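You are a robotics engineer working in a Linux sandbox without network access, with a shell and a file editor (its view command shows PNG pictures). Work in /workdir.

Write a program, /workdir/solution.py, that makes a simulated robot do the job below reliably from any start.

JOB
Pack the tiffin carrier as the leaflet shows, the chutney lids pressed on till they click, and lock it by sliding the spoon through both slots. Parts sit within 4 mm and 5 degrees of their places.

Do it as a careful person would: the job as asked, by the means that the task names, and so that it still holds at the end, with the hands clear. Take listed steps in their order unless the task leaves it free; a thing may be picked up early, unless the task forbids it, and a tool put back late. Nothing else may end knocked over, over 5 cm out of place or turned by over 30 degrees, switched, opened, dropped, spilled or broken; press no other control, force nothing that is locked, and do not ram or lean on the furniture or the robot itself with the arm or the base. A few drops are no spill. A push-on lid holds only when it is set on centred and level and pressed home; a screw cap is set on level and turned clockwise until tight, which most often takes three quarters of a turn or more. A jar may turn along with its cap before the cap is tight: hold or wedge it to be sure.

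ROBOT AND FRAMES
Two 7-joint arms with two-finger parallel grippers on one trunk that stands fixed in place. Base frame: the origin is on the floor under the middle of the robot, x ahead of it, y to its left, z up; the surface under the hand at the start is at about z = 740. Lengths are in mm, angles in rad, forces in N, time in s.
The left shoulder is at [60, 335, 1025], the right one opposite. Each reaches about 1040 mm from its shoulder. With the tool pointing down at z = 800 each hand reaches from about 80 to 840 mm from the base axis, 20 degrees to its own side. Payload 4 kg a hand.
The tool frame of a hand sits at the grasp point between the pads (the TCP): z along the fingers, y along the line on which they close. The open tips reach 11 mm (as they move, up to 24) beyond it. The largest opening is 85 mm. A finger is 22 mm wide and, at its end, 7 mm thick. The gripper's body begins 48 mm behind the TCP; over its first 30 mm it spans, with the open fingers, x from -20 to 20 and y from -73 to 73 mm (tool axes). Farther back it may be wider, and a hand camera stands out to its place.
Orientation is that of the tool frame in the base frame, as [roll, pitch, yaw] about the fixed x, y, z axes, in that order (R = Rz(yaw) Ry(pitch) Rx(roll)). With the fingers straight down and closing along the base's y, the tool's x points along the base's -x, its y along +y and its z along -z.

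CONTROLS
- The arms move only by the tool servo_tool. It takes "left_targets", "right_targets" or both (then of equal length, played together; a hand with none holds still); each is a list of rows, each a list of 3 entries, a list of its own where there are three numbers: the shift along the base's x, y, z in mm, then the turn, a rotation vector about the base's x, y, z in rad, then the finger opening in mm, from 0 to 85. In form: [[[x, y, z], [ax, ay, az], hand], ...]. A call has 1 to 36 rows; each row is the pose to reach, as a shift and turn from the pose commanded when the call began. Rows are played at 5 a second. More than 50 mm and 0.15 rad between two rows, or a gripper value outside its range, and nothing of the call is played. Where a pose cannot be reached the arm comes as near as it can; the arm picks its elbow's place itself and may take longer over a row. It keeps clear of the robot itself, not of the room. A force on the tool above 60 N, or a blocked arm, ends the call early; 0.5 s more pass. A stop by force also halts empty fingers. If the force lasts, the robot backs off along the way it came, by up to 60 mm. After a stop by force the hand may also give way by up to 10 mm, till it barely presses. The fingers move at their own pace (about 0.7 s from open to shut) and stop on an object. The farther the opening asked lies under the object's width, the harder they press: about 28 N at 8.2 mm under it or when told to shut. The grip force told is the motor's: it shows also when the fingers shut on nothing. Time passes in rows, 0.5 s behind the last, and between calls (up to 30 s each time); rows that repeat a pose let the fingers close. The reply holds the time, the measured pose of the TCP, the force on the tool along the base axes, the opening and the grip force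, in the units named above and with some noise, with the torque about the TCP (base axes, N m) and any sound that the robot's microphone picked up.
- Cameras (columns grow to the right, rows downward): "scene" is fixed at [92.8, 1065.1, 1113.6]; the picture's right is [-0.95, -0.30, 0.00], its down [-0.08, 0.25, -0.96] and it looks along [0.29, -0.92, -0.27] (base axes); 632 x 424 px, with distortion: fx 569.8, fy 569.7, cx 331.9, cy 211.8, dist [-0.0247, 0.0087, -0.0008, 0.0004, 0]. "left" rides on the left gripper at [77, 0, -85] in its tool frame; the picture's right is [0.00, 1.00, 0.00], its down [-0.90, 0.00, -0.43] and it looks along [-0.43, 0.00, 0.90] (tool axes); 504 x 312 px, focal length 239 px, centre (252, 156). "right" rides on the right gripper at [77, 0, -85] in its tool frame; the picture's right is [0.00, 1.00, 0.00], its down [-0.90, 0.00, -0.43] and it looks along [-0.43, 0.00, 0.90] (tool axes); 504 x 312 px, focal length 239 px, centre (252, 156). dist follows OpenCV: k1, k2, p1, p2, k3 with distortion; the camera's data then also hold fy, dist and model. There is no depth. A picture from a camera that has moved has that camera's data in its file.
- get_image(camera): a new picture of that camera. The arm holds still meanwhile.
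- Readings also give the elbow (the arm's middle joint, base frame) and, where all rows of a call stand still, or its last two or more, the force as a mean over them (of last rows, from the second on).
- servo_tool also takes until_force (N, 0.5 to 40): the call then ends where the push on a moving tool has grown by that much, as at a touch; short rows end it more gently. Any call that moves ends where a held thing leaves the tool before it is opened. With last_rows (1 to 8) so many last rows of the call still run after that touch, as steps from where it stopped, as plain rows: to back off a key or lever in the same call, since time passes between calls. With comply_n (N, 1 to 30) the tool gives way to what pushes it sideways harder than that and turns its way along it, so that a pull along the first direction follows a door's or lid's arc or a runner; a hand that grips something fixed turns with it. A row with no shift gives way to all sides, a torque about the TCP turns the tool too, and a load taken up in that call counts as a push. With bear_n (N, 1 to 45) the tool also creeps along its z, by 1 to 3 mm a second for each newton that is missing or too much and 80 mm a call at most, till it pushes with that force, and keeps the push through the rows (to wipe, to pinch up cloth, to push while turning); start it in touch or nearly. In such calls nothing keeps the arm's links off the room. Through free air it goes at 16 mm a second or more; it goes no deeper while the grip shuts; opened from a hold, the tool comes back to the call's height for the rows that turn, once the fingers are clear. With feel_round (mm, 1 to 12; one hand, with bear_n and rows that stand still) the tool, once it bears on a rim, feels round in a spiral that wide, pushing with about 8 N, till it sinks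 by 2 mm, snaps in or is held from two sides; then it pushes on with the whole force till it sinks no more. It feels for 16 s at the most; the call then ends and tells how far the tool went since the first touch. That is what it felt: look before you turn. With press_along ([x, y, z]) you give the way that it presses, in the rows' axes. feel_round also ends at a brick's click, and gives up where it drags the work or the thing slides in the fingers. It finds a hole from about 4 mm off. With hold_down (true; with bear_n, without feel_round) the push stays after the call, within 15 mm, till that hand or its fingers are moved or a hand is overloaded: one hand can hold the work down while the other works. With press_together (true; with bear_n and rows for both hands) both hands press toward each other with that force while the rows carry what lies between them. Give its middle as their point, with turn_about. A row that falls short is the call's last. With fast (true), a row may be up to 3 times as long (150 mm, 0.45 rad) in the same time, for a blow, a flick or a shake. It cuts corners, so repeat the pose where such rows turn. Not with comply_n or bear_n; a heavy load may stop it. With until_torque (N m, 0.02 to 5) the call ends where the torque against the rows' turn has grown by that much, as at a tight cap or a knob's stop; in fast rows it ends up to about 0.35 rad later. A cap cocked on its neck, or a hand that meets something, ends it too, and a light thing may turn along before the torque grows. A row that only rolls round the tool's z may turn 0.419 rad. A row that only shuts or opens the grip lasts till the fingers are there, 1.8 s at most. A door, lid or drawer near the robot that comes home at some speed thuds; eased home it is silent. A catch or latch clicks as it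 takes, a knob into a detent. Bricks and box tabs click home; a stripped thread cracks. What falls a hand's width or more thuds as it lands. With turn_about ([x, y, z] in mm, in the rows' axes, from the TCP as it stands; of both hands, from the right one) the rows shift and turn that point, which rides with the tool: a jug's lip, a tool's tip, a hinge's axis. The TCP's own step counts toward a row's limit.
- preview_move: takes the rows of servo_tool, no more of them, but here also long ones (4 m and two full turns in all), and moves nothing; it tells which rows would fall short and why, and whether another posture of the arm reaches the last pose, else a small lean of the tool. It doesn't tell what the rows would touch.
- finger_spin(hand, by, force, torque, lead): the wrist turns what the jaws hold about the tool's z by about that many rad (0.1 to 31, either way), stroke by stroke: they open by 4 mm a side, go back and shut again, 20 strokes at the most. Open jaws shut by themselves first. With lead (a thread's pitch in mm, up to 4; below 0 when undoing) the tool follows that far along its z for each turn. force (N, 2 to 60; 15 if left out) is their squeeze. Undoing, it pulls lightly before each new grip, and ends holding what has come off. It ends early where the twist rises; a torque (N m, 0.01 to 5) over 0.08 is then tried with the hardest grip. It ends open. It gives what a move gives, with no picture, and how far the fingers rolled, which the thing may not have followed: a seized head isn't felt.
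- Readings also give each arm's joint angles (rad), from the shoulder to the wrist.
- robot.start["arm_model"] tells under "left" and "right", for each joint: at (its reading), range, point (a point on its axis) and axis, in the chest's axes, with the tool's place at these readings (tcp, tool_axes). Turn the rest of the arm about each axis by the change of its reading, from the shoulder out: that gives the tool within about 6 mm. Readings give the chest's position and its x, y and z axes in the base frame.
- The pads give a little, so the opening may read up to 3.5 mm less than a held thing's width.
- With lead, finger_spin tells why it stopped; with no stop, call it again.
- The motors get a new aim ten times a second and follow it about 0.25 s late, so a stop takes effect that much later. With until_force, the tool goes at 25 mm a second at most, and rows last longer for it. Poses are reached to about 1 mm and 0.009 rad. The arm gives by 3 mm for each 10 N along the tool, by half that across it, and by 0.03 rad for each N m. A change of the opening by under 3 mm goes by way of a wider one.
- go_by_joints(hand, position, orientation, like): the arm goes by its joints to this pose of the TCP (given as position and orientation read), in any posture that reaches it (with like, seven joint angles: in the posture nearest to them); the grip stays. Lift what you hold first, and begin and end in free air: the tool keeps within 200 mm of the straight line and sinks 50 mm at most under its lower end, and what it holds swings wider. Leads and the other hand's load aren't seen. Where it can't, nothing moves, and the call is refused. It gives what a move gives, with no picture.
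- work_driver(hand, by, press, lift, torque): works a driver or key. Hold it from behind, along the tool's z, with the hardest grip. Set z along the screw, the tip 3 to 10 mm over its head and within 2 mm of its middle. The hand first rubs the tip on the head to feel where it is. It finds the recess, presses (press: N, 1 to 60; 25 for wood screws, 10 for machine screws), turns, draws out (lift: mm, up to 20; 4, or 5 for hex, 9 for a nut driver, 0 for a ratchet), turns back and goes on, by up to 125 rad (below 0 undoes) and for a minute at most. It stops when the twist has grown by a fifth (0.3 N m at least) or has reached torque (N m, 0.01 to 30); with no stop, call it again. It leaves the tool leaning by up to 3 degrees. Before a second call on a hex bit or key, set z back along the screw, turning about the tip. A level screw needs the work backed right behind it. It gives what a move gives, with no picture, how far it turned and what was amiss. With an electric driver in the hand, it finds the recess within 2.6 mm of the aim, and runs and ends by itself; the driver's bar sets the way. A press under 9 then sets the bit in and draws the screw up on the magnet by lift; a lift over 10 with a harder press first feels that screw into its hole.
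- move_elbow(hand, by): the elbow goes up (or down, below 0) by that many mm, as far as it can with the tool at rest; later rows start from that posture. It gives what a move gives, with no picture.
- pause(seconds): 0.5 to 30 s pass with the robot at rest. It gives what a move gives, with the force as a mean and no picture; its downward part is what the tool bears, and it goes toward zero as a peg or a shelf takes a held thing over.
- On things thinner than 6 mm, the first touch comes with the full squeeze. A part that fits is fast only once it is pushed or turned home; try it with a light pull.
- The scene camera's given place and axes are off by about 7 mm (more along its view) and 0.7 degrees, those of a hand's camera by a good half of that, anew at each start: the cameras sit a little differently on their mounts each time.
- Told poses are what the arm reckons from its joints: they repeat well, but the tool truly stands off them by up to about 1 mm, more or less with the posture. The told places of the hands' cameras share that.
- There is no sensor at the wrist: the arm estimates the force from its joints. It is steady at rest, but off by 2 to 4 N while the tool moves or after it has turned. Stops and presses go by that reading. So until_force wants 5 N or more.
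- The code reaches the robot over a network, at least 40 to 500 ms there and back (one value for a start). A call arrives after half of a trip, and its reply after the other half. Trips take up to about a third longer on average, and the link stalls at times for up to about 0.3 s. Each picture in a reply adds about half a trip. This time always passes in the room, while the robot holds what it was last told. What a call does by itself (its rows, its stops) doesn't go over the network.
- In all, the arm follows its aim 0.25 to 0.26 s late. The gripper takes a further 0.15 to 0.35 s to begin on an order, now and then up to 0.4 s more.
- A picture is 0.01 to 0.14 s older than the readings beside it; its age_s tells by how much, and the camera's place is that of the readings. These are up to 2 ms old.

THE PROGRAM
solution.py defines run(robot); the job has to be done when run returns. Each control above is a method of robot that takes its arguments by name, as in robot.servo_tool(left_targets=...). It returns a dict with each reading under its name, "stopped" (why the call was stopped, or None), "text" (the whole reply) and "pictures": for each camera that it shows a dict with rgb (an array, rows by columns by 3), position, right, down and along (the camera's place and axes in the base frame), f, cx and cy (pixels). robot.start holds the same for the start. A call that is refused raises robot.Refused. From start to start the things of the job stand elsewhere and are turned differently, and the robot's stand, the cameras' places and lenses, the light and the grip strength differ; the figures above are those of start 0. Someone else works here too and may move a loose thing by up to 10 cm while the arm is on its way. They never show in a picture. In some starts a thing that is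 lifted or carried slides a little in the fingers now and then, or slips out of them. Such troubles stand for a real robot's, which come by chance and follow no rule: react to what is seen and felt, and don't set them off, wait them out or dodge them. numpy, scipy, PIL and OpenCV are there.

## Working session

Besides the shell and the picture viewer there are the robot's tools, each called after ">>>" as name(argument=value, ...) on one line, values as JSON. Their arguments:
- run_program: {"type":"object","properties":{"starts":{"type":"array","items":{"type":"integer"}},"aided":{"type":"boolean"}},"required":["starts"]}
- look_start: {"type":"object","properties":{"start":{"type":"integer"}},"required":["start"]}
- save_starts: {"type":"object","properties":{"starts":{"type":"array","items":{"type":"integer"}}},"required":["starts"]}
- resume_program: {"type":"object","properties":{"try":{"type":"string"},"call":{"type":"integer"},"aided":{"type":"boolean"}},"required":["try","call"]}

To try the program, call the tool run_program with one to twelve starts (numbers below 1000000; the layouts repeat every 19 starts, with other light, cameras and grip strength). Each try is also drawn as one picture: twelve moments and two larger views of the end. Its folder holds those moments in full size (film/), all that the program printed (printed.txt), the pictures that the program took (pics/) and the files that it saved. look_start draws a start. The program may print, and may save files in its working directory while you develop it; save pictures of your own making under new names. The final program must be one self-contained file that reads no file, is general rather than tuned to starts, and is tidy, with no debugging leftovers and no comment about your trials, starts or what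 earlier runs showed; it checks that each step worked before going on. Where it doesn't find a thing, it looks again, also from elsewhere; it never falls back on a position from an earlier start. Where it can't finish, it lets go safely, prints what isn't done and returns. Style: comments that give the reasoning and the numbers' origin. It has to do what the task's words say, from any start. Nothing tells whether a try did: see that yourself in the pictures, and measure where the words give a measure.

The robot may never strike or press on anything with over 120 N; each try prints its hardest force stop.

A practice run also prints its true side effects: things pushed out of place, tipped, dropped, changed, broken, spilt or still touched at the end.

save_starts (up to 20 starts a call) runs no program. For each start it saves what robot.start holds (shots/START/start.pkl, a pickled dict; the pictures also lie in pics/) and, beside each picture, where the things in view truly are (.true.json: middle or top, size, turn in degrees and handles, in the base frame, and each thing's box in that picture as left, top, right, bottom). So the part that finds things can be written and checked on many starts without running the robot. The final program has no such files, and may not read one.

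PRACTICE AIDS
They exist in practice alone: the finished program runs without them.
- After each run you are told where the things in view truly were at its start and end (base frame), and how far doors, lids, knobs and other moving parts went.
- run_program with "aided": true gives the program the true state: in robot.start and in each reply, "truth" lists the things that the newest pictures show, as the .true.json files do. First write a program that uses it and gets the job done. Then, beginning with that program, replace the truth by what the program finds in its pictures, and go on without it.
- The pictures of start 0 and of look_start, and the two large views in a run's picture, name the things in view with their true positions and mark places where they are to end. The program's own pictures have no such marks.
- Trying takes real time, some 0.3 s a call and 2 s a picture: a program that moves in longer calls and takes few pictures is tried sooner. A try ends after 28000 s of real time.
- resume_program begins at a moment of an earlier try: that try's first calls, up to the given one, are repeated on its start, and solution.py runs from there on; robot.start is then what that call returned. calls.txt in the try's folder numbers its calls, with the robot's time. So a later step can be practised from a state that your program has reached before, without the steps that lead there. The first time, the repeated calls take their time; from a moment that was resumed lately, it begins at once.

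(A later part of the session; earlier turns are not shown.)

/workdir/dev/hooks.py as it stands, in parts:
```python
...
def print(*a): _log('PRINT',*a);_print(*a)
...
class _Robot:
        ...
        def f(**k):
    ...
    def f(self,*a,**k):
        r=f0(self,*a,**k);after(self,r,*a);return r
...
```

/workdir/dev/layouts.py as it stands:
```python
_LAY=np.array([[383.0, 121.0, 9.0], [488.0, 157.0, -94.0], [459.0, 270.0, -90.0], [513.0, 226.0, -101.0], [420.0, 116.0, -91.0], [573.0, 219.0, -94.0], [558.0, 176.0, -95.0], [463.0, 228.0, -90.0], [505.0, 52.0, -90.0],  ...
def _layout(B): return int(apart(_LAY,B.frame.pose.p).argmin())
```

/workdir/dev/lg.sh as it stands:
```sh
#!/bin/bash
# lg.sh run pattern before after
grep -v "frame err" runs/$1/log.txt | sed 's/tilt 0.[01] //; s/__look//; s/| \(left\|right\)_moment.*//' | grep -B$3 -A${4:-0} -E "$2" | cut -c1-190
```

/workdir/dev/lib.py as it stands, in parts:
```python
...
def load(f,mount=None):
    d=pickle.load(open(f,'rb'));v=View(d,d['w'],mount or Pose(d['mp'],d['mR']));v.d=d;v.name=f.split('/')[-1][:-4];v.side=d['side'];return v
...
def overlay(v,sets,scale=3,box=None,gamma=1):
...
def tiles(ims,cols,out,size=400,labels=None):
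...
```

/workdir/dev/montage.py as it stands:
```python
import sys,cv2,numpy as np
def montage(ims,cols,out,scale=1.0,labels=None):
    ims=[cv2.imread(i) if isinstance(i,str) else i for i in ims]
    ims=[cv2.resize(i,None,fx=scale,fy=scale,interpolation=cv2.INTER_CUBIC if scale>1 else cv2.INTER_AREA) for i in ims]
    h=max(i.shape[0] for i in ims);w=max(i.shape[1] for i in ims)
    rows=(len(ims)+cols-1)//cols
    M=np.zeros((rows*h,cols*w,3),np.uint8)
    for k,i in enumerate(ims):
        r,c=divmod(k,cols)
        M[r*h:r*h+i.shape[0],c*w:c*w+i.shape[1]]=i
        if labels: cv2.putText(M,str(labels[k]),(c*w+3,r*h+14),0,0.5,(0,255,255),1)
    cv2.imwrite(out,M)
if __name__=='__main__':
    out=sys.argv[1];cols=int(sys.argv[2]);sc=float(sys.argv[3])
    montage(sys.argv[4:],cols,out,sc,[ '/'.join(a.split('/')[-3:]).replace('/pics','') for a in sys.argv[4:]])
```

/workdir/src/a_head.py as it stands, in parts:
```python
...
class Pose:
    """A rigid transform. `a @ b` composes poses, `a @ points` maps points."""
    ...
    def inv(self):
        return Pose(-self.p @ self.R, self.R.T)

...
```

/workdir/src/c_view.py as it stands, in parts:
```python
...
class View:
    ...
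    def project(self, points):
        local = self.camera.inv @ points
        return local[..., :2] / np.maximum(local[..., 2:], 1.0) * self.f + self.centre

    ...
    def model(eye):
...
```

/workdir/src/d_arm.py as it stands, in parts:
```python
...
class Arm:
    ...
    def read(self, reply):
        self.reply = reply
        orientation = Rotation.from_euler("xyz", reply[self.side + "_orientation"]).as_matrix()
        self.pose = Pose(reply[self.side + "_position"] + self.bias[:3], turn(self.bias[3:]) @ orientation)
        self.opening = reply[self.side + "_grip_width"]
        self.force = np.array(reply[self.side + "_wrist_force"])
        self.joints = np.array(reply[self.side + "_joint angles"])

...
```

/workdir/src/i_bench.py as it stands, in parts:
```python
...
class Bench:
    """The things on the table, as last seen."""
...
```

```bash
cd /workdir && for s in 1 4 29; do echo == $s; grep -E "REL yellow|NUDGED|PRINT|PLAN egg|sight egg|held egg" runs/010_start$s/log.txt | cut -c1-200 | sed 's/yellow tin \[[^]]*\]//; s/ real.*//; s/tilt 0.[01] //' | head -50; done
```

```text
== 1
223s c115 REL  -94.0 0
233s c121   sight egg 0.78 [416.2 -61.6 744. ] yaw -63.3 moved [ 0.3 -2.3 -0. ] [ 0.  -0.   3.3] err [ 0.2 -0.6 -0. ] yaw -2.3 ttilt 2
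233s c121 PLAN egg left direct 9.4 [-105    0   -7] goal [488.3 179.4 813.6] 0.0s
238s c126   sight egg 0.73 [416.4 -62.4 743.9] yaw -71.5 moved [ 0.1 -0.7 -0.1] [-0.   0.  -8.2] err [ 0.4 -1.4 -0.1] yaw -10.5 ttilt 2
251s c133   held egg 0.32 moved [-0.6  0.2 -0. ] err [-0.2 -1.7 -0.3] yaw -6.9 ttilt 2
256s c137   held egg 0.26 moved [ 0.3 -0.3 -0. ] err [-0.4 -1.8 -0.5] yaw -6.5 ttilt 2
272s c149 REL  -94.0 0
272s c149   sight egg 0.16 [494.7 190.2 804. ] yaw -19.6 moved [ 6.2 10.7 -0. ] [ -0.   -0.  -16.2] err [  4.7 -10.8  -0. ] yaw -23.6 ttilt 59
272s c149 PRINT a egg is not in its place
325s c182 REL  -94.0 0 (0.9,20.2 8d z824 t59)
325s c182   sight egg 0.29 [491.  192.9 804. ] yaw -18.2 moved [ 3.8 11.4  0. ] [ -0.    0.  -14.8] err [ 1.  -8.1  0. ] yaw -22.2 ttilt 59
353s c195 NUDGED egg [-6.  -9.1  4.6] 14.4 [-75  -8   7] 30.9
362s c204 REL  -94.0 0 (-3.3,7.8 23d z824 t60)
362s c204   sight egg 0.62 [488.  187.5 804.1] yaw 20.9 moved [-0.7  6.1  0.1] [ 0.  -0.  24.9] err [ 0.  -1.5  0.1] yaw 1.9 ttilt 60
382s c215 NUDGED egg [ 3.  -9.3  4.4] -24.4 [-120   -8   -7] 16.2
390s c223 REL  -94.0 0 (-0.7,-1.0 -2d z824 t60)
390s c223   sight egg 0.65 [490.7 178.  804. ] yaw -7.4 moved [-0.4  0.2 -0. ] [-0.  -0.  -3.8] err [ 0.7 -2.  -0. ] yaw -1.4 ttilt 60
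404s c230   sight egg 0.56 [ 665.4 -257.4  740. ] yaw 172.0 moved [0.1 0.5 0. ] [ 0.   0.  -0.7] err [-1.6  1.6  0. ] yaw 2.0 ttilt 20
404s c230 PLAN egg right direct 13.8 [-120    0    7] goal [487.2 128.6 813.5] 0.0s
412s c235   sight egg 0.80 [ 665.8 -259.1  740.1] yaw 172.0 moved [ 0.4 -1.7  0.1] [-0. -0.  0.] err [-1.2 -0.1  0.1] yaw 2.0 ttilt 20
428s c242   held egg 0.38 moved [-0.1  0.2 -0.1] err [-1.7  1.3 -0. ] yaw 2.0 ttilt 19
433s c246   held egg 0.46 moved [ 0.5 -0.2 -0.3] err [-0.1  0.5  0. ] yaw 1.5 ttilt 19
449s c258 REL  -94.0 0 (-0.7,-1.0 -2d z824 t60) (-4.4,1.6 0d z824 t20)
449s c258   sight egg 0.71 [489.7 180.3 804. ] yaw -7.3 moved [-0.1  0.   0. ] [-0.  -0.   0.2] err [-0.3  0.3  0. ] yaw -1.3 ttilt 60
449s c258   sight egg 0.72 [482.5 133.6 804. ] yaw -7.7 moved [-3.9  2.4  0. ] [-0.  -0.  -3.5] err [-0.5  0.6  0. ] yaw -3.7 ttilt 20
478s c270 NUDGED egg [ 2.4 -0.9  4.6] 4.0 [75  0 -7] 10.1
486s c278 REL  -94.0 0 (-0.7,0.0 -2d z824 t60) (-0.3,0.9 4d z824 t20)
486s c278   sight egg 0.57 [490.8 177.8 804. ] yaw 2.1 moved [-0.3  0.2  0. ] [-0.  -0.   9.3] err [ 0.8 -2.2  0. ] yaw 8.1 ttilt 60
486s c278   sight egg 0.54 [487.3 130.4 804. ] yaw 3.3 moved [0.8 0.4 0. ] [-0. -0.  7.] err [ 0.3 -0.6  0. ] yaw 3.3 ttilt 20
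509s c290 NUDGED egg [ 0.8 -2.7  4.6] -7.6 [105   0   7] 10.0
518s c298 REL  -94.0 0 (-0.7,0.0 -2d z824 t60) (-0.3,0.9 -2d z824 t20)
518s c298   sight egg 0.59 [491.2 177.6 803.9] yaw 1.3 moved [ 0.4 -0.4 -0.1] [-0.  -0.  -0.7] err [ 1.2 -2.4 -0.1] yaw 7.3 ttilt 60
518s c298   sight egg 0.51 [487.3 130.  804. ] yaw -8.0 moved [-0.7  2.1 -0. ] [ 0.   0.  -3.7] err [ 0.3 -1.  -0. ] yaw -2.0 ttilt 20
524s c304 REL  -94.0 0 (-0.7,0.0 -2d z824 t60) (-0.3,0.9 -2d z824 t20)
== 4
200s c100 PRINT the yellow tin has shifted in the fingers
325s c171 REL  -91.0 0
338s c178   sight egg 0.85 [ 445.6 -345.3  740. ] yaw -7.3 moved [ 0.6 -0.6  0. ] [-0.  -0.  -1.1] err [ 0.6 -1.3  0. ] yaw 0.7 ttilt 20
338s c178 PLAN egg right direct 9.2 [-75   0   7] goal [422.  141.8 813.6] 0.0s
354s c185   sight egg 0.83 [ 444.9 -344.4  740. ] yaw -6.4 moved [-0.7  0.9  0. ] [0.  0.  0.9] err [-0.1 -0.4  0. ] yaw 1.6 ttilt 20
368s c192   held egg 0.41 moved [ 0.   0.1 -0.1] err [-0.4  0.7  0.4] yaw 1.0 ttilt 20
374s c196   held egg 0.38 moved [ 0. -0. -0.] err [-0.8 -0.   0.4] yaw 1.0 ttilt 20
391s c208 REL  -91.0 0 (-0.4,-3.0 -4d z824 t20)
391s c208   sight egg 0.64 [419.4 140.3 803.9] yaw -1.3 moved [-1.1 -2.1 -0.1] [-0.   0.  -0.3] err [-0.6  0.3 -0.1] yaw 3.7 ttilt 20
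417s c220 NUDGED egg [-0.6  2.2  4.7] 0.2 [-105    0   -7] 10.0
427s c228 REL  -91.0 0 (0.6,-1.0 -3d z824 t20)
427s c228   sight egg 0.62 [422.6 140.6 804. ] yaw -3.0 moved [ 2.5 -1.4 -0. ] [ 0.  -0.  -1.9] err [ 1.6 -1.4 -0. ] yaw 1.0 ttilt 20
438s c233   sight egg 0.81 [ 229.7 -264.2  740. ] yaw -70.0 moved [0.4 0.3 0. ] [-0.  -0.   9.2] err [ 0.7 -0.2  0. ] yaw -4.0 ttilt 2
438s c233 PLAN egg left direct 9.5 [75  0 -7] goal [421.   92.1 813.6] 0.0s
449s c239   sight egg 0.65 [ 228.7 -263.6  740. ] yaw -64.3 moved [-1.   0.6 -0. ] [ 0.  -0.   5.8] err [-0.3  0.4  0. ] yaw 1.7 ttilt 2
462s c246   held egg 0.32 moved [-1.8 -0.4  0. ] err [-0.9 -1.2 -0.3] yaw -1.2 ttilt 0
468s c250   held egg 0.28 moved [ 3.8 -1.   0. ] err [ 2.7 -2.6  0.7] yaw -1.6 ttilt 1
485s c262 REL  -91.0 0 (0.6,-1.0 -3d z824 t20) (-3.6,2.9 0d z824 t2)
485s c262   sight egg 0.64 [422.  140.4 804. ] yaw -3.2 moved [-0.4  0.4  0. ] [-0. -0. -0.] err [ 1.  -1.6  0. ] yaw 0.8 ttilt 20
485s c262   sight egg 0.60 [417.6  95.2 804. ] yaw 2.7 moved [-3.6  4.  -0. ] [ 0.  -0.   3.8] err [ 1.6 -0.8 -0. ] yaw 3.7 ttilt 2
507s c272 NUDGED egg [ 3.6 -3.3  4.7] -3.9 [105   0   7] 10.0
516s c280 REL  -91.0 0 (1.6,-1.0 -3d z824 t20) (-1.6,2.0 -3d z824 t2)
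516s c280   sight egg 0.65 [422.8 140.  804. ] yaw -4.1 moved [0.6 0.  0.1] [ 0.  -0.  -0.9] err [ 0.8 -1.   0. ] yaw -0.1 ttilt 20
516s c280   sight egg 0.55 [418.9  93.7 804. ] yaw -2.2 moved [-2.4  2.2  0. ] [ 0.  -0.  -0.9] err [ 0.9 -0.3  0. ] yaw 1.8 ttilt 2
539s c291 NUDGED egg [ 2.1 -2.6  4.6] 1.3 [75  0 -7] 10.0
548s c299 REL  -91.0 0 (1.6,-1.0 -3d z824 t20) (-1.6,1.0 -2d z824 t2)
548s c299   sight egg 0.67 [424.9 138.7 804. ] yaw -1.4 moved [ 0.2 -0.4  0. ] [-0.   0.   2.7] err [ 0.9 -1.3  0. ] yaw 2.6 ttilt 20
548s c299   sight egg 0.58 [421.8  91.3 803.9] yaw -0.6 moved [-1.1  1.1 -0.1] [ 0.  -0.   0.3] err [ 1.8 -0.7 -0.1] yaw 2.4 ttilt 2
555s c305 REL  -91.0 0 (1.6,-1.0 -3d z824 t20) (-1.6,1.0 -2d z824 t2)
== 29
231s c116 REL  -70.0 0
244s c123   sight egg 0.82 [682.3 -62.4 740. ] yaw -75.5 moved [ 2.5 -0.7  0. ] [ 0.  -0.   0.9] err [ 2.3 -0.4  0. ] yaw -2.5 ttilt 20
244s c123 PLAN egg left direct 13.4 [120   0  -7] goal [485.8 243.3 813.5] 0.0s
255s c129   sight egg 0.76 [682.1 -62.7 740. ] yaw -74.9 moved [-0.2 -0.3 -0. ] [ 0.  -0.   0.6] err [ 2.1 -0.7  0. ] yaw -1.9 ttilt 20
270s c136   held egg 0.31 moved [ 1.6 -0.5 -0.1] err [ 2.4 -0.4  1.7] yaw -1.9 ttilt 20
275s c140   held egg 0.33 moved [-0.2 -0.2 -0.2] err [ 2.4 -1.2  1.1] yaw -1.4 ttilt 21
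294s c152 REL  -70.0 0 (-1.5,0.0 -3d z824 t20)
294s c152   sight egg 0.74 [484.  242.9 804. ] yaw 14.6 moved [-1.8 -0.7 -0. ] [ 0.   0.  -5.7] err [ 2.  -1.1 -0. ] yaw -2.4 ttilt 20
322s c165 NUDGED egg [ 1.1 -1.6  4.6] 5.3 [-105    0   -7] 10.4
333s c174 REL  -70.0 0 (-0.9,-1.2 3d z824 t20)
333s c174   sight egg 0.57 [484.7 242.  804. ] yaw 16.7 moved [-0.4 -0.1 -0. ] [ 0.  -0.  -3.6] err [ 1.7 -1.  -0. ] yaw -6.3 ttilt 20
346s c180   sight egg 0.73 [ 397.5 -144.3  744. ] yaw -91.8 moved [ 2.7 -2.3  0. ] [-0.  -0.   5.4] err [ 2.5 -2.3  0. ] yaw -1.8 ttilt 2
346s c180 PLAN egg left RELAY 2.3 [ 0 16  0] goal [427.7  23.1 744. ] 3.1s
357s c185   sight egg 0.56 [ 397.1 -140.6  744. ] yaw -92.1 moved [-0.4  3.8 -0. ] [-0.  -0.  -0.3] err [2.1 1.4 0. ] yaw -2.1 ttilt 2
386s c200   sight egg 0.77 [428.2  20.7 744. ] yaw -89.0 moved [-0.2 -2.9 -0. ] [ 0.  -0.   0.9] err [ 2.2 -1.3 -0. ] yaw -0.0 ttilt 2
386s c200 PLAN egg left direct 9.7 [105   0   7] goal [502.6 197.1 813.6] 0.0s
398s c206   sight egg 0.62 [428.5  21.1 744. ] yaw -84.7 moved [0.3 0.5 0. ] [ 0.  -0.   4.3] err [ 2.5 -0.9  0. ] yaw 4.3 ttilt 2
413s c213   held egg 0.29 moved [ 0.1 -1.2 -0. ] err [ 0.8 -1.1  0.3] yaw 2.3 ttilt 1
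418s c217   held egg 0.25 moved [-1.  0. -0.] err [ 0.1 -2.   1.1] yaw 1.8 ttilt 1
436s c229 REL  -70.0 0 (-0.9,-1.2 3d z824 t20) (3.4,-0.7 -3d z824 t2)
436s c229   sight egg 0.61 [484.8 243.4 804.1] yaw 19.7 moved [0.1 1.5 0.1] [-0.  -0.   2.9] err [1.8 0.4 0.1] yaw -3.3 ttilt 20
436s c229   sight egg 0.59 [506.5 199.  804. ] yaw 11.9 moved [ 3.5  1.9 -0. ] [ 0.  -0.  -8.4] err [ 2.5  1.  -0. ] yaw -5.1 ttilt 2
458s c240 NUDGED egg [-4.4 -1.8  4.5] 8.9 [120  -8   7] 13.1
468s c248 REL  -70.0 0 (-1.5,0.0 3d z824 t20) (2.8,0.6 6d z824 t2)
468s c248   sight egg 0.59 [485.3 243.4 804.1] yaw 22.4 moved [ 0.1 -0.4  0.1] [ 0.  -0.   2.7] err [ 2.3 -0.6  0.1] yaw -0.6 ttilt 20
468s c248   sight egg 0.69 [506.3 200.  804. ] yaw 23.7 moved [3.8 2.5 0. ] [ 0.  -0.   2.9] err [2.3 1.  0. ] yaw -2.3 ttilt 2
491s c259 NUDGED egg [-4.4 -2.6  4.5] -3.0 [120  -8   7] 11.9
501s c267 REL  -70.0 0 (-1.5,0.0 3d z824 t20) (3.8,0.2 1d z824 t2)
501s c267   sight egg 0.57 [484.9 243.5 804.1] yaw 19.5 moved [0.2 0.6 0.1] [ 0.  -0.  -2.3] err [ 1.9 -0.5  0.1] yaw -3.5 ttilt 20
501s c267   sight egg 0.66 [505.5 200.2 804. ] yaw 21.3 moved [4.7 3.5 0. ] [ 0.  -0.   1.2] err [0.5 1.2 0. ] yaw 0.3 ttilt 2
523s c278 NUDGED egg [-5.5 -4.4  4.6] -1.6 [75  0 -7] 10.0
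532s c286 REL  -70.0 0 (-0.6,-0.3 3d z824 t20) (2.5,-0.4 0d z824 t2)
532s c286   sight egg 0.60 [484.8 242.5 804. ] yaw 20.3 moved [-0.1 -1.2  0. ] [-0.  -0.   0.7] err [ 1.8 -1.5  0. ] yaw -2.7 ttilt 20
532s c286   sight egg 0.49 [504.7 198.2 803.9] yaw 18.5 moved [ 4.8  2.1 -0.1] [ 0.  -0.  -1.3] err [ 1.7  0.2 -0.1] yaw -1.5 ttilt 2
539s c292 REL  -70.0 0 (-0.6,-0.3 3d z824 t20) (2.5,-0.4 0d z824 t2)
```

```bash
cd /workdir && for s in 0 6 3; do echo == $s; python - <<EOF
import re
L=open('runs/010_start$s/log.txt').read().split('\n')
on=False
for l in L:
    if 'PLAN pakoda' in l and 'direct' in l: on=True;print(re.sub(r' goal.*','',l));buf=[]
    elif on and 'PRINT' in l: on=False
    elif on and 'REL' in l:
        on=False
        g=[b for b in buf if ' grip ' in b];h=[b for b in buf if ' held ' in b];t=[b for b in buf if 'sight red tin' in b];f=[b for b in buf if 'feel_to' in b]
        print('    ',[re.search(r'grip (.*) F',x).group(1) for x in g],'| held',[re.search(r'err.*',x).group(0) if 'err' in x else '' for x in h[-1:]])
        print('     tin',re.search(r'err.*yaw \S+',t[1]).group(0) if 'err' in t[1] else '', re.search(r'left.*z',f[-1]).group(0),'->',l[l.rindex('('):])
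    elif on: buf.append(l)
EOF
done
```

```text
== 0
181s c90 PLAN pakoda left direct 18.1 [16 28  0]
     ['47.3 -> 47.2 0.1', '22.3 -> 26.0 7.7', '31.8 -> 32.5 0.0'] | held ['err [2.8 1.5 1. ] yaw -8.3 ttilt 5']
     tin err [ 1.1 -0.5 -0.7] yaw 0.1 left 0.2 [0.2 0.1 0.1] z -> (1.2,6.0 12d z764 t0)
236s c124 PLAN pakoda right direct 15.9 [180 -21   0]
     ['46.0 -> 46.4 0.0', '22.0 -> 26.8 12.7', '33.8 -> 33.5 0.1'] | held ['err [-0.3 -0.4  0.1] yaw 0.3 ttilt 1']
     tin err [-1.2 -1.2 -0.1] yaw -0.2 left 0.6 [ 0.4 -0.3  0.3] z -> (0.7,-0.1 0d z764 t0)
306s c163 PLAN pakoda right direct 16.7 [180 -21   0]
     ['44.1 -> 44.4 0.0', '22.0 -> 26.4 9.8', '33.4 -> 33.5 0.0'] | held ['err [-0.9 -0.3  1.1] yaw 1.8 ttilt 0']
     tin err [-1.2 -1.3 -0.1] yaw 0.4 left 0.7 [-0.2  0.1  0.7] z -> (0.3,0.2 -1d z764 t0)
362s c197 PLAN pakoda right direct 19.3 [180 -21   0]
     ['37.3 -> 37.6 0.2', '22.0 -> 26.8 13.3', '33.8 -> 34.0 0.0'] | held ['err [-1.4 -0.3 -0.5] yaw 2.6 ttilt 0']
     tin err [-0.8 -1.4 -0.1] yaw -0.7 left 0.7 [-0.1  0.5  0.4] z -> (0.7,-0.1 -2d z764 t0)
420s c232 PLAN pakoda left direct 23.5 [180   7   0]
     ['35.7 -> 36.4 0.1', '22.0 -> 28.1 15.5', '35.1 -> 34.8 0.0'] | held ['err [ 1.7 -0.9  1.8] yaw 3.8 ttilt 1']
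     tin err [ 1.  -0.5 -0.3] yaw 0.3 left 1.0 [-0.4  0.2  0.9] z -> (-0.7,3.7 -5d z764 t0)
934s c506 PLAN pakoda left direct 11.7 [180   0   0]
     ['47.0 -> 47.2 0.0', '22.0 -> 28.1 13.4', '35.1 -> 35.6 0.0'] | held ['err [ 2.   1.1 -0.4] yaw 0.2 ttilt 2']
     tin err [ 1.5 -0.5 -0.7] yaw 0.2 left 0.6 [0.5 0.  0.2] z -> (5.5,0.5 1d z764 t0)
== 6
747s c342 PLAN pakoda left direct 14.2 [  0 -21   0]
     ['47.0 -> 46.9 0.0', '22.0 -> 28.1 13.0', '35.1 -> 35.6 0.0'] | held ['err [2.1 0.8 0.9] yaw 1.2 ttilt 1']
     tin err [ 1.8  1.7 -0.2] yaw 0.4 left 0.3 [-0.   0.3  0. ] z -> (2.2,2.5 -3d z764 t0)
851s c393 PLAN pakoda right direct 13.9 [  0 -21   0]
     ['47.0 -> 47.2 0.1', '22.0 -> 28.1 12.7', '35.1 -> 35.6 0.1'] | held ['err [ 0.6 -1.8 -1. ] yaw 2.2 ttilt 3']
     tin err [-0.4 -1.6 -0.2] yaw 0.0 left 1.1 [-0.6  0.2 -0.9] z -> (0.7,4.6 -5d z764 t0)
1055s c489 PLAN pakoda left direct 17.6 [16 21  0]
     ['47.3 -> 47.2 0.0', '22.3 -> 27.7 12.2', '34.7 -> 34.6 0.1'] | held ['err [ 1.1  1.3 -0.3] yaw 0.4 ttilt 1']
     tin err [ 1.7  1.2 -0.7] yaw 0.1 left 0.6 [-0.5  0.3  0.2] z -> (0.3,3.0 4d z764 t0)
1205s c560 PLAN pakoda left direct 17.5 [-172  -21    0]
     ['42.0 -> 42.2 0.0', '22.1 -> 27.7 16.0', '34.7 -> 34.3 0.0'] | held ['err [ 2.   0.8 -0.9] yaw -2.2 ttilt 0']
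     tin err [ 1.4  0.8 -0.1] yaw -0.5 left 0.5 [ 0.3  0.3 -0.2] z -> (4.9,3.0 1d z764 t0)
1372s c637 PLAN pakoda left direct 11.9 [180   0   0]
     ['47.0 -> 47.2 0.1', '22.0 -> 28.1 14.8', '35.1 -> 34.6 0.1'] | held ['err [ 2.6  0.6 -0. ] yaw -0.5 ttilt 1']
     tin err [ 3.1  1.2 -0.2] yaw -0.3 left 0.4 [-0.  -0.4  0.2] z -> (5.1,1.2 -4d z764 t0)
1616s c753 PLAN pakoda left direct 11.6 [180   0   0]
     ['47.0 -> 47.2 0.0', '22.0 -> 28.1 12.1', '34.1 -> 34.0 0.1'] | held ['err [ 1.6  1.3 -1. ] yaw 1.0 ttilt 3']
     tin err [ 2.1  0.8 -0.7] yaw -0.3 left 0.9 [ 0.6 -0.4 -0.5] z -> (6.9,-0.1 -1d z764 t0)
== 3
184s c93 PLAN pakoda left direct 14.2 [180 -21   0]
     ['47.0 -> 47.2 0.1', '22.0 -> 26.1 19.3', '32.7 -> 32.8 0.1'] | held ['err [ 0.   0.4 -0.3] yaw 0.7 ttilt 1']
     tin err [-0.7  1.1 -0. ] yaw 0.4 left 0.6 [0.3 0.5 0.2] z -> (0.3,0.6 -1d z764 t0)
240s c129 PLAN pakoda left direct 14.1 [  0 -21   0]
     ['47.0 -> 47.2 0.1', '22.0 -> 26.9 19.6', '33.5 -> 33.1 0.0'] | held ['err [-0.1  1.3  0.3] yaw 3.4 ttilt 2']
     tin err [-0.1  1.1 -0.1] yaw -0.5 left 0.5 [-0.1  0.1 -0.5] z -> (2.8,2.8 -5d z764 t0)
382s c223 PLAN pakoda left direct 17.8 [180 -21   0]
     ['44.3 -> 44.5 0.1', '22.0 -> 26.5 23.0', '33.5 -> 33.9 0.1'] | held ['err [-1.   1.8 -0.2] yaw -0.0 ttilt 3']
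     tin err [-0.8  0.5 -0.1] yaw 0.1 left 0.7 [-0.1 -0.1  0.7] z -> (3.8,4.8 -1d z764 t0)
535s c318 PLAN pakoda left direct 23.4 [-16  28   0]
725s c424 PLAN pakoda left direct 22.4 [-16  28   0]
919s c531 PLAN pakoda left direct 21.3 [-16  28   0]
1176s c675 PLAN pakoda left direct 19.7 [-16  28   0]
```

```bash
cd /workdir && dev/lg.sh 010_start6 NUDGED 6 | grep -vE "look|sight" | cut -c1-130 | sed 's/STOP.*/STOP/' | head -64
```

```text
819s c376   feel_to left 0.2 [ 0.1  0.1 -0.1] z 797.0 F [-1.5 -0.2  0.4]
820s c377   grip 9.9 -> 9.2 0.3 F [-1.  -0.7  0.1]
822s c378   feel_to left 0.5 [-0.3 -0.3  0.3] z 797.4 F [-0.1  0.2  0.5]
824s c379   grip 21.9 -> 22.1 0.1 F [0.  0.6 0. ]
826s c380 NUDGED pakoda [ 4.8 -2.1  0. ] 2.3 [-165   28    0] 13.6
--
932s c430   feel_to left 0.5 [-0.3  0.  -0.3] z 796.7 F [1.6 0.  1.2]
933s c431   grip 1.3 -> 0.0 16.7 F [ 1.8 -0.1  1.2]
935s c432   feel_to left 0.2 [ 0.2 -0.   0.1] z 797.1 F [-0.6 -0.2 -0.9]
936s c433   grip 13.3 -> 13.9 0.1 F [-1.  -0.8 -0.7]
939s c434 NUDGED pakoda [-2.4  4.7  0. ] 11.5 [-15 -28   0] 13.5
--
1136s c525   feel_to left 0.2 [-0.   0.2  0.1] z 797.3 F [ 1.1 -0.6  0.8]
1138s c526   grip 10.4 -> 9.9 0.2 F [ 0.9 -0.6  0.8]
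1140s c527   feel_to left 0.3 [-0.2 -0.2  0.1] z 797.3 F [-1.  -0.1 -0.8]
1141s c528   grip 22.4 -> 22.8 0.1 F [-0.8  0.3 -1. ]
1144s c529 NUDGED pakoda [ 3.1  2.6 -0. ] -19.3 [165 -21   0] 26.6
--
1172s c543   feel_to left 0.6 [ 0.5  0.2 -0.3] z 796.8 F [-0.2 -0.1 -0.7]
1173s c544   grip 10.4 -> 10.9 0.3 F [-1.5  0.9 -0.2]
1175s c545   feel_to left 0.9 [ 0.4 -0.8 -0.3] z 796.8 F [-0.5 -1.1  3. ]
1177s c546   grip 22.4 -> 22.4 0.1 F [-0.6  0.1  1.3]
1179s c547 NUDGED pakoda [-3.3  4.9 -0. ] 13.6 [ 15 -21   0] 17.5
--
1285s c596   feel_to left 0.5 [0.2 0.2 0.5] z 797.5 F [-0.5 -1.5  0. ]
1286s c597   grip 1.3 -> 0.0 16.8 F [-0.7 -1.4  0. ]
1288s c598   feel_to left 0.8 [ 0.2  0.2 -0.7] z 796.3 F [-0.2  0.8 -0.6]
1290s c599   grip 13.3 -> 13.9 0.1 F [-0.5  0.7 -1. ]
1292s c600 NUDGED pakoda [-0.6  5.3 -0. ] 0.3 [165 -28   0] 8.9
--
1462s c677   feel_to left 0.4 [ 0.3 -0.3  0.1] z 797.2 F [-0.1  0.6  0.6]
1464s c678   grip 1.3 -> 0.0 17.7 F [-0.7  0.  -0.2]
1466s c679   feel_to left 0.3 [ 0.1 -0.2 -0.2] z 796.9 F [ 0.3 -0.2  1.2]
1467s c680   grip 13.3 -> 13.9 0.1 F [ 0.2 -0.2  1.6]
1470s c681 NUDGED pakoda [-0.4  5.   0. ] -3.1 [165 -28   0] 9.8
--
1499s c695   feel_to left 1.1 [-1.1 -0.  -0.1] z 794.6 F [-0.3 -0.7  0.7]
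1500s c696   grip 14.1 -> 14.5 0.4 F [ 0.  -0.6  1.7]
1502s c697   feel_to left 1.0 [0.6 0.1 0.9] z 795.6 F [1.1 1.1 3.5]
1504s c698   grip 26.1 -> 26.4 0.0 F [-0.4  0.2 -0.5]
1506s c699 NUDGED pakoda [-7.8 -2.9  0. ] -2.2 [180   0   0] 8.3
--
1540s c715   feel_to left 0.7 [ 0.1 -0.1 -0.6] z 796.4 F [1.5 1.1 1.5]
1542s c716   grip 1.3 -> 0.0 15.7 F [1.4 1.  1.3]
1543s c717   feel_to left 0.8 [ 0.6 -0.3 -0.4] z 796.6 F [ 0.7 -0.7 -1.4]
1545s c718   grip 13.3 -> 13.9 0.1 F [ 0.1 -1.1 -1.2]
1547s c719 NUDGED pakoda [-0.5  5.3  0. ] -6.7 [165 -28   0] 9.5
--
1688s c790   feel_to left 0.7 [-0.1 -0.6  0.2] z 796.1 F [0.  0.9 0.7]
1690s c791   grip 12.7 -> 13.2 0.4 F [0.4 1.  1.6]
1692s c792   feel_to left 0.5 [-0.1  0.4  0.2] z 796.1 F [ 0.7 -0.9  0.1]
1694s c793   grip 24.7 -> 25.1 0.1 F [ 1.3 -1.6 -0.6]
1696s c794 NUDGED pakoda [-6.8 -0.7  0. ] 2.5 [180  -7   0] 4.9
--
1729s c809   feel_to left 0.6 [ 0.   0.3 -0.5] z 796.6 F [0.4 1.2 1. ]
1730s c810   grip 6.6 -> 5.6 0.1 F [0.1 1.1 0.7]
1732s c811   feel_to left 0.3 [-0.2 -0.   0.2] z 797.3 F [-0.1 -0.9 -2. ]
1733s c812   grip 18.6 -> 18.8 0.1 F [-0.3 -0.6 -2.2]
1736s c813 NUDGED pakoda [ 0.5  4.9 -0. ] -10.2 [165 -28   0] 9.9
--
1767s c827   feel_to left 0.4 [-0.  -0.3  0.3] z 797.3 F [-0.1 -0.9  1.2]
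1769s c828   grip 1.3 -> 0.0 16.3 F [ 0.2 -1.1  1. ]
1771s c829   feel_to left 1.1 [ 0.8  0.3 -0.7] z 796.3 F [ 0.1 -0.4 -0.5]
1772s c830   grip 13.3 -> 13.9 0.0 F [-0.5 -0.3 -0.6]
```

```bash
cd /workdir && sed -n '/^286s c161/,/^350s/p' runs/010_start3/log.txt | grep -E "look|sight pak" | cut -c1-170 | head -20; cat > dev/t20.py <<'EOF'
exec(open('/workdir/dev/lib.py').read())
ims=[];lab=[]
for run,sel in (('010_start3',[3,5,9]),('010_start6',[-1,-6]),('010_start0',[-1])):
    F=sorted(glob.glob(f'runs/{run}/v*look_at_stack*.pkl'))
    for k in sel:
        v=load(F[k]);T=[t for t in v.d['truth'] if 'red-b' in t['name']][0]
        c=v.project(np.array(T['centre']));ims.append(overlay(v,[],6,[c[0]-62,c[1]-62,c[0]+62,c[1]+62]));lab.append(v.name[:8])
tiles(ims,3,'tmp/a.png',480,lab)
EOF
python dev/t20.py
```

```text
286s c161 look v031_l_look_down__look [496.6 198.4 979.9] [-120  -26    0] w 85.0 q3 0.5
286s c161   sight pakoda 0.73 [526.7 186.4 752. ] yaw -69.4 tilt 0.0 moved [ 0.6  0.1 -0. ] [ 0.  -0.   3.1] err [ 0.7  2.4 -0. ] yaw 3.6 ttilt 0
286s c161   sight pakoda 0.64 [541.1 253.5 752. ] yaw -137.6 tilt 0.0 moved [-0.2 -4.9 -0. ] [ 0.  -0.  -5.8] err [ 0.1  0.5 -0. ] yaw -0.6 ttilt 0
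302s c168 look v032_r_nudge__look [530.4 247.8 847.5] [-153  -28    0] w 18.3 q3 -0.2
312s c175 look v033_r_true_up__look [530.8 249.4 846.9] [-147  -28    0] w 17.9 q3 -0.3
320s c181 look v034_r_look_down__look [483.8 208.4 984.5] [-150  -25    0] w 85.0 q3 -0.4
320s c181   sight pakoda 0.75 [527.2 183.6 752. ] yaw -69.7 tilt 0.0 moved [-0.1 -0.4 -0. ] [ 0.  -0.  -0.2] err [ 1.2 -0.4 -0. ] yaw 3.3 ttilt 0
320s c181   sight pakoda 0.58 [542.6 251.3 752. ] yaw -138.2 tilt 0.0 moved [ 0.9 -7.2 -0. ] [ 0.  -0.  -6.7] err [ 1.6 -1.7 -0. ] yaw -1.2 ttilt 0
329s c186 look v035_r_nudge__look [530.8 246.  847.7] [-153  -28    0] w 18.7 q3 -0.3
340s c193 look v036_r_true_up__look [531.3 248.4 846.6] [-147  -28    0] w 18.7 q3 -0.3
347s c199 look v037_r_look_down__look [484.3 208.  983.5] [-150  -25    0] w 85.0 q3 -0.4
347s c199   sight pakoda 0.75 [527.5 183.3 752. ] yaw -70.9 tilt 0.0 moved [ 0.1  0.  -0. ] [ 0.  -0.  -1.1] err [ 1.5 -0.7 -0. ] yaw 2.1 ttilt 0
347s c199   sight pakoda 0.59 [543.2 251.1 752. ] yaw -134.5 tilt 0.0 moved [ 0.2 -4.7 -0. ] [ 0.  -0.  -2.8] err [ 1.2 -1.9 -0. ] yaw 2.5 ttilt 0
356s c204 look v038_r_nudge__look [535.1 246.8 847.5] [-150  -28    0] w 21.4 q3 -0.3
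366s c211 look v039_r_true_up__look [534.8 250.6 846.7] [-147  -28    0] w 22.2 q3 -0.3
373s c217 look v040_r_look_down__look [485.3 209.1 984. ] [-150  -25    0] w 85.0 q3 -0.4
373s c217   sight pakoda 0.76 [527.1 183.3 752. ] yaw -70.1 tilt 0.0 moved [-0.3  0.  -0. ] [ 0.  -0.   0.8] err [ 1.1 -0.7 -0. ] yaw 2.9 ttilt 0
373s c217   sight pakoda 0.58 [544.9 252.3 752. ] yaw -138.8 tilt 0.0 moved [ 2.3 -3.5 -0. ] [ 0.  -0.  -7.3] err [ 0.9 -2.7 -0. ] yaw -1.8 ttilt 0
382s c223 look v041_r_look_down__look [629.8 -54.4 871.3] [-150  -25    0] w 85.0 q3 -0.3
382s c223   sight pakoda 0.82 [657.6 -38.9 740. ] yaw 22.9 tilt 0.0 moved [-0.5 -0.4 -0. ] [ 0.  -0.  -0.6] err [ 0.6 -0.9 -0. ] yaw 0.9 ttilt 0Traceback (most recent call last):
  File "/workdir/dev/t20.py", line 6, in <module>
    v=load(F[k]);T=[t for t in v.d['truth'] if 'red-b' in t['name']][0]
           ~^^^
IndexError: list index out of range
```

View /workdir/tmp/a.png

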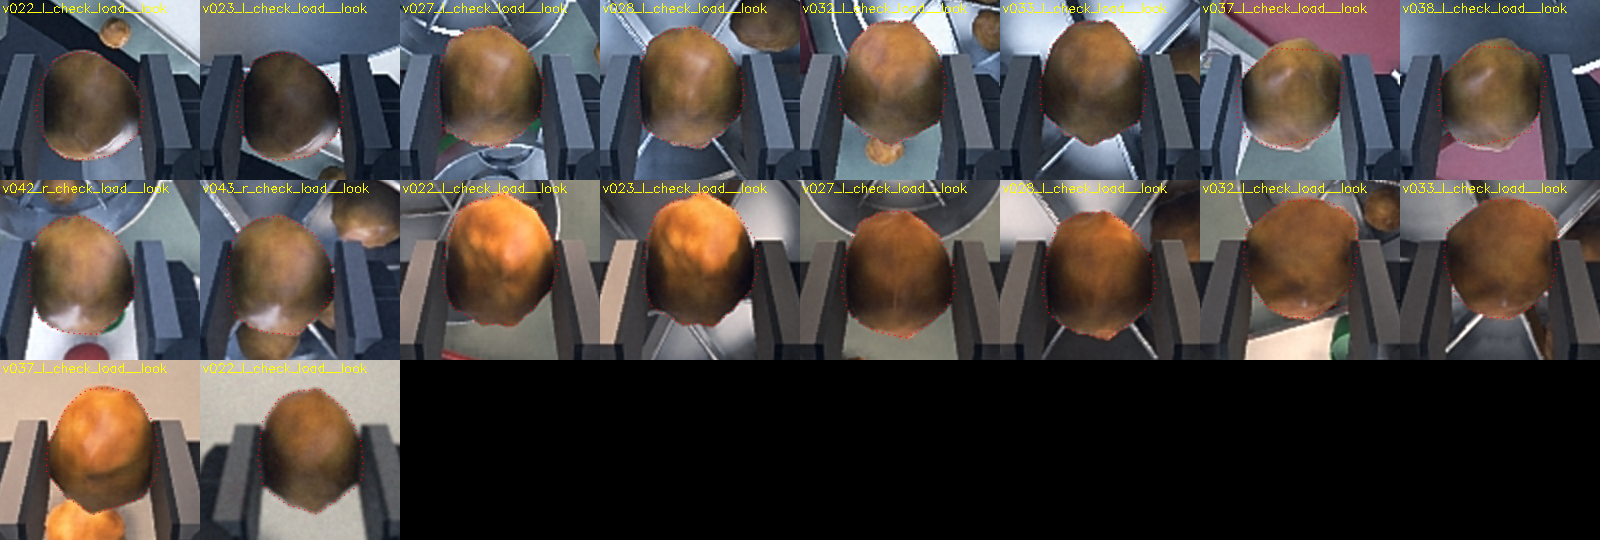

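```bash
cd /workdir && cat > dev/t20.py <<'EOF'
exec(open('/workdir/dev/lib.py').read())
ims=[];lab=[]
def tops(run):
    L=open(f'runs/{run}/log.txt').read().split('\n');out=[]
    for l in L:
        if ' look v' in l: prev=locals().get('last');last=l.split()[3]
        if ' REL ' in l and '(' in l: out.append((prev,last))
    return out
for run,sel in (('010_start3',[2]),('010_start6',[-2]),('010_start0',[-3])):
    F=tops(run)
    for k in sel:
      for n in F[k]:
        v=load(f'runs/{run}/{n}.pkl');T=[t for t in v.d['truth'] if 'red-b' in t['name']][0]
        c=v.project(np.array(T['centre']));r=239*85/(v.camera.inv@np.array(T['centre']))[2]
        ims.append(overlay(v,[],4,np.clip([c[0]-r,c[1]-r,c[0]+r,c[1]+r],0,999)));lab.append(v.name[:8])
tiles(ims[1::2]+ims[::2],3,'tmp/a.png',440,lab[1::2]+lab[::2])
EOF
python dev/t20.py
```

```text
(no output)
```

View /workdir/tmp/a.png

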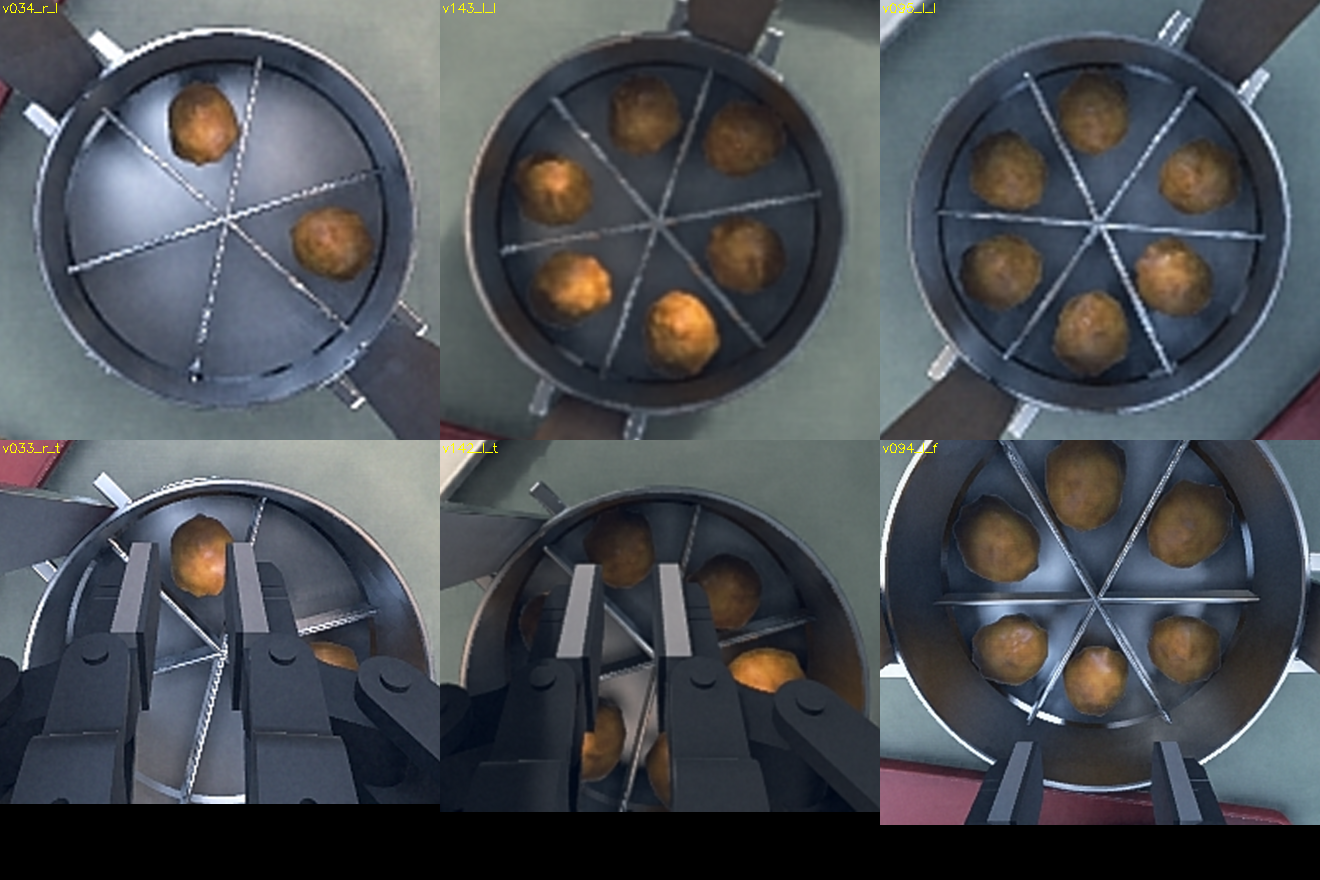

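```bash
cd /workdir && ls start0/pics shots/0 shots/0/pics runs/010_start0/film | head -40; cat start0/pics/000_scene.json | head -c 600; python - <<'EOF'
import json,cv2,numpy as np
c=json.load(open('start0/pics/000_scene.json'))
im=cv2.resize(cv2.imread('start0/pics/000_scene.png'),None,fx=1.6,fy=1.6)
print(im.shape)
def pr(p):
    d=np.array(p)-c['position'];z=d@c['along'];return (int(1.6*(c['cx']+c.get('f',c.get('fx'))*(d@c['right'])/z)),int(1.6*(c['cy']+c.get('f',c.get('fx'))*(d@c['down'])/z)))
for x in (0,50,100,150): cv2.circle(im,pr([x,74,930]),3,(0,0,255),-1)
cv2.imwrite('tmp/a.png',im)
EOF
cat dev/layouts.py | head -1 | tr -d ' ' | sed 's/\.0//g'
```

```text
runs/010_start0/film:
00_0s.png
01_50s.png
02_77s.png
03_130s.png
04_188s.png
05_261s.png
06_327s.png
07_453s.png
08_638s.png
09_828s.png
10_919s.png
11_1031s.png

shots/0:
pics
start.pkl

shots/0/pics:
000_left.json
000_left.png
000_left.true.json
000_right.json
000_right.png
000_right.true.json
000_scene.json
000_scene.png
000_scene.true.json

start0/pics:
000_left.json
000_left.png
000_right.json
000_right.png
000_scene.json
000_scene.png
{"position": [92.8, 1065.1, 1113.6], "right": [-0.953, -0.303, 0.0], "down": [-0.0803, 0.2527, -0.9642], "along": [0.2922, -0.9189, -0.2651], "f": 569.8, "cx": 331.9, "cy": 211.8, "fy": 569.7, "dist": [-0.0247, 0.0087, -0.0008, 0.0004, 0], "model": "radial", "age_s": 0.093}(678, 1011, 3)
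_LAY=np.array([[383,121,9],[488,157,-94],[459,270,-90],[513,226,-101],[420,116,-91],[573,219,-94],[558,176,-95],[463,228,-90],[505,52,-90],[406,211,-96],[491,220,111],[411,108,-80],[401,154,0],[412,180,-91],[455,216,-87],[527,162,-87],[357,70,78],[480,153,-85],[490,54,-93]])
```

View /workdir/tmp/a.png

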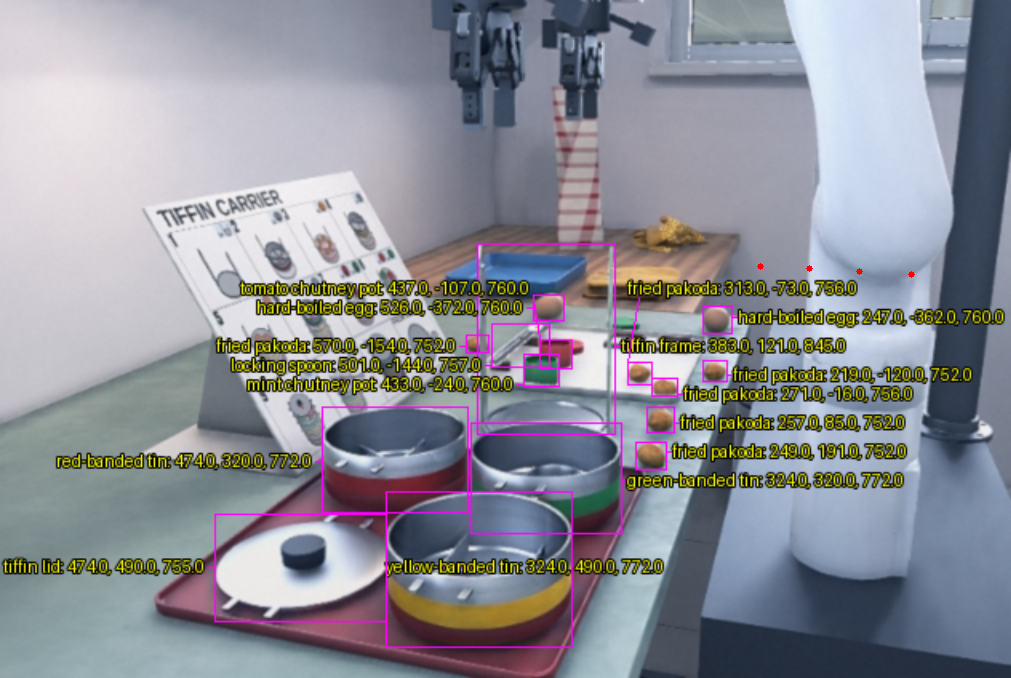

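```bash
cd /workdir && dev/lg.sh 010_start0 "PRINT the" 4 | cut -c1-160; cat > dev/t21.py <<'EOF'
exec(open('/workdir/dev/lib.py').read())
ims=[];lab=[]
B=Bench();A=[B.frame,*B.tins.values(),B.cover,B.spoon,*B.pakodas,*B.eggs,*B.pots.values(),*B.caps.values()]
for run in ('010_start2','010_start24','010_start27'):
    F=sorted(glob.glob(f'runs/{run}/v*.pkl'));seen=set()
    for f,g in zip(F,F[1:]):
        if 'check_load' in f and 'check_load' in g:
            v=load(f);st=load(g).d['state'];a=st['arms'][st['arm']];part=A[a[3]]
            if not part.tint or part in seen: continue
            seen.add(part);pose=v.tool@Pose(*a[4])
            ims.append(overlay(v,[pose@part.model(pose.inv@v.camera.p)],3,'auto'));lab.append(v.name[:6])
tiles(ims,6,'tmp/a.png',260,lab)
EOF
python dev/t21.py
```

```text
505s c276   sight pakoda 0.77 [271.8 -15.8 744. ] yaw -101.1 moved [-0.2 -0.3  0. ] [-0.  -0.   1.1] err [0.8 0.2 0. ] yaw -0.1 ttilt 0
508s c277 STOP stopped in row 13 (left hand): the force on the tool changed by as much as was asked; the commanded pose now lies on the row's line, as far along
509s c278 STOP stopped in row 3 (left hand): the force on the tool changed by as much as was asked; the commanded pose now lies on the row's line, as far along 
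509s c278   feel_to left 4.6 [-0.7 -0.2  4.6] z 774.4 F [-0.1 -0.5  0. ]
509s c278 PRINT the fingers met something above the pakoda
--
626s c338   grip 32.4 -> 32.5 0.0 F [ 1.4  1.1 -0.8]
634s c342 ELBOW [ 0.4  0.5 -0.4  1.7 -0.3  0.9  1.6]
638s c346 look v061_l_look_down [356.2 -56.4 875.2] [ 60 -25   0] w 85.2 q3 -0.4
638s c346   sight pakoda 0.00 [347.7 -93.  744. ] yaw -82.0 moved [ 8.  -8.3 -0. ] [-0.   0.  52.9] err [ 74.7 -79.   -0. ] yaw 22.0 ttilt 0
638s c346 PRINT the pakoda is not where it was
--
757s c412 look v073_l_take [274.5 -13.7 819.9] [-177    0    0] w 40.4 q3 -0.4
757s c412   sight pakoda 0.78 [274.1 -14.2 744.1] yaw -103.2 moved [-0.1 -0.4  0. ] [-0.  -0.  -1.1] err [ 1.1 -0.2  0.1] yaw 0.8 ttilt 0
760s c413   feel_to left 2.4 [ 0.1 -0.5  2.3] z 772.1 F [0.4 0.8 4. ]
762s c414   grip 25.7 -> 30.8 12.9 F [-1.3  1.1 10.5]
764s c415 PRINT the left hand did not get there: it fell short
--
851s c461 ELBOW [ 0.1  0.2  0.8  1.5 -0.1  1.6  0.2]
858s c464   grip 38.7 -> 39.2 0.0 F [ 0.6  0.9 -1.1]
862s c467 look v082_l_take [271.8 -15.9 819.8] [-179    0    0] w 39.2 q3 -0.3
862s c467   sight pakoda 0.00 [272.4 -11.4 744. ] yaw -103.5 moved [ 0.6  4.  -0. ] [-0.   0.   0.2] err [-42.6  64.6   0. ] yaw 0.5 ttilt 0
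862s c467 PRINT the pakoda is not where it was
```

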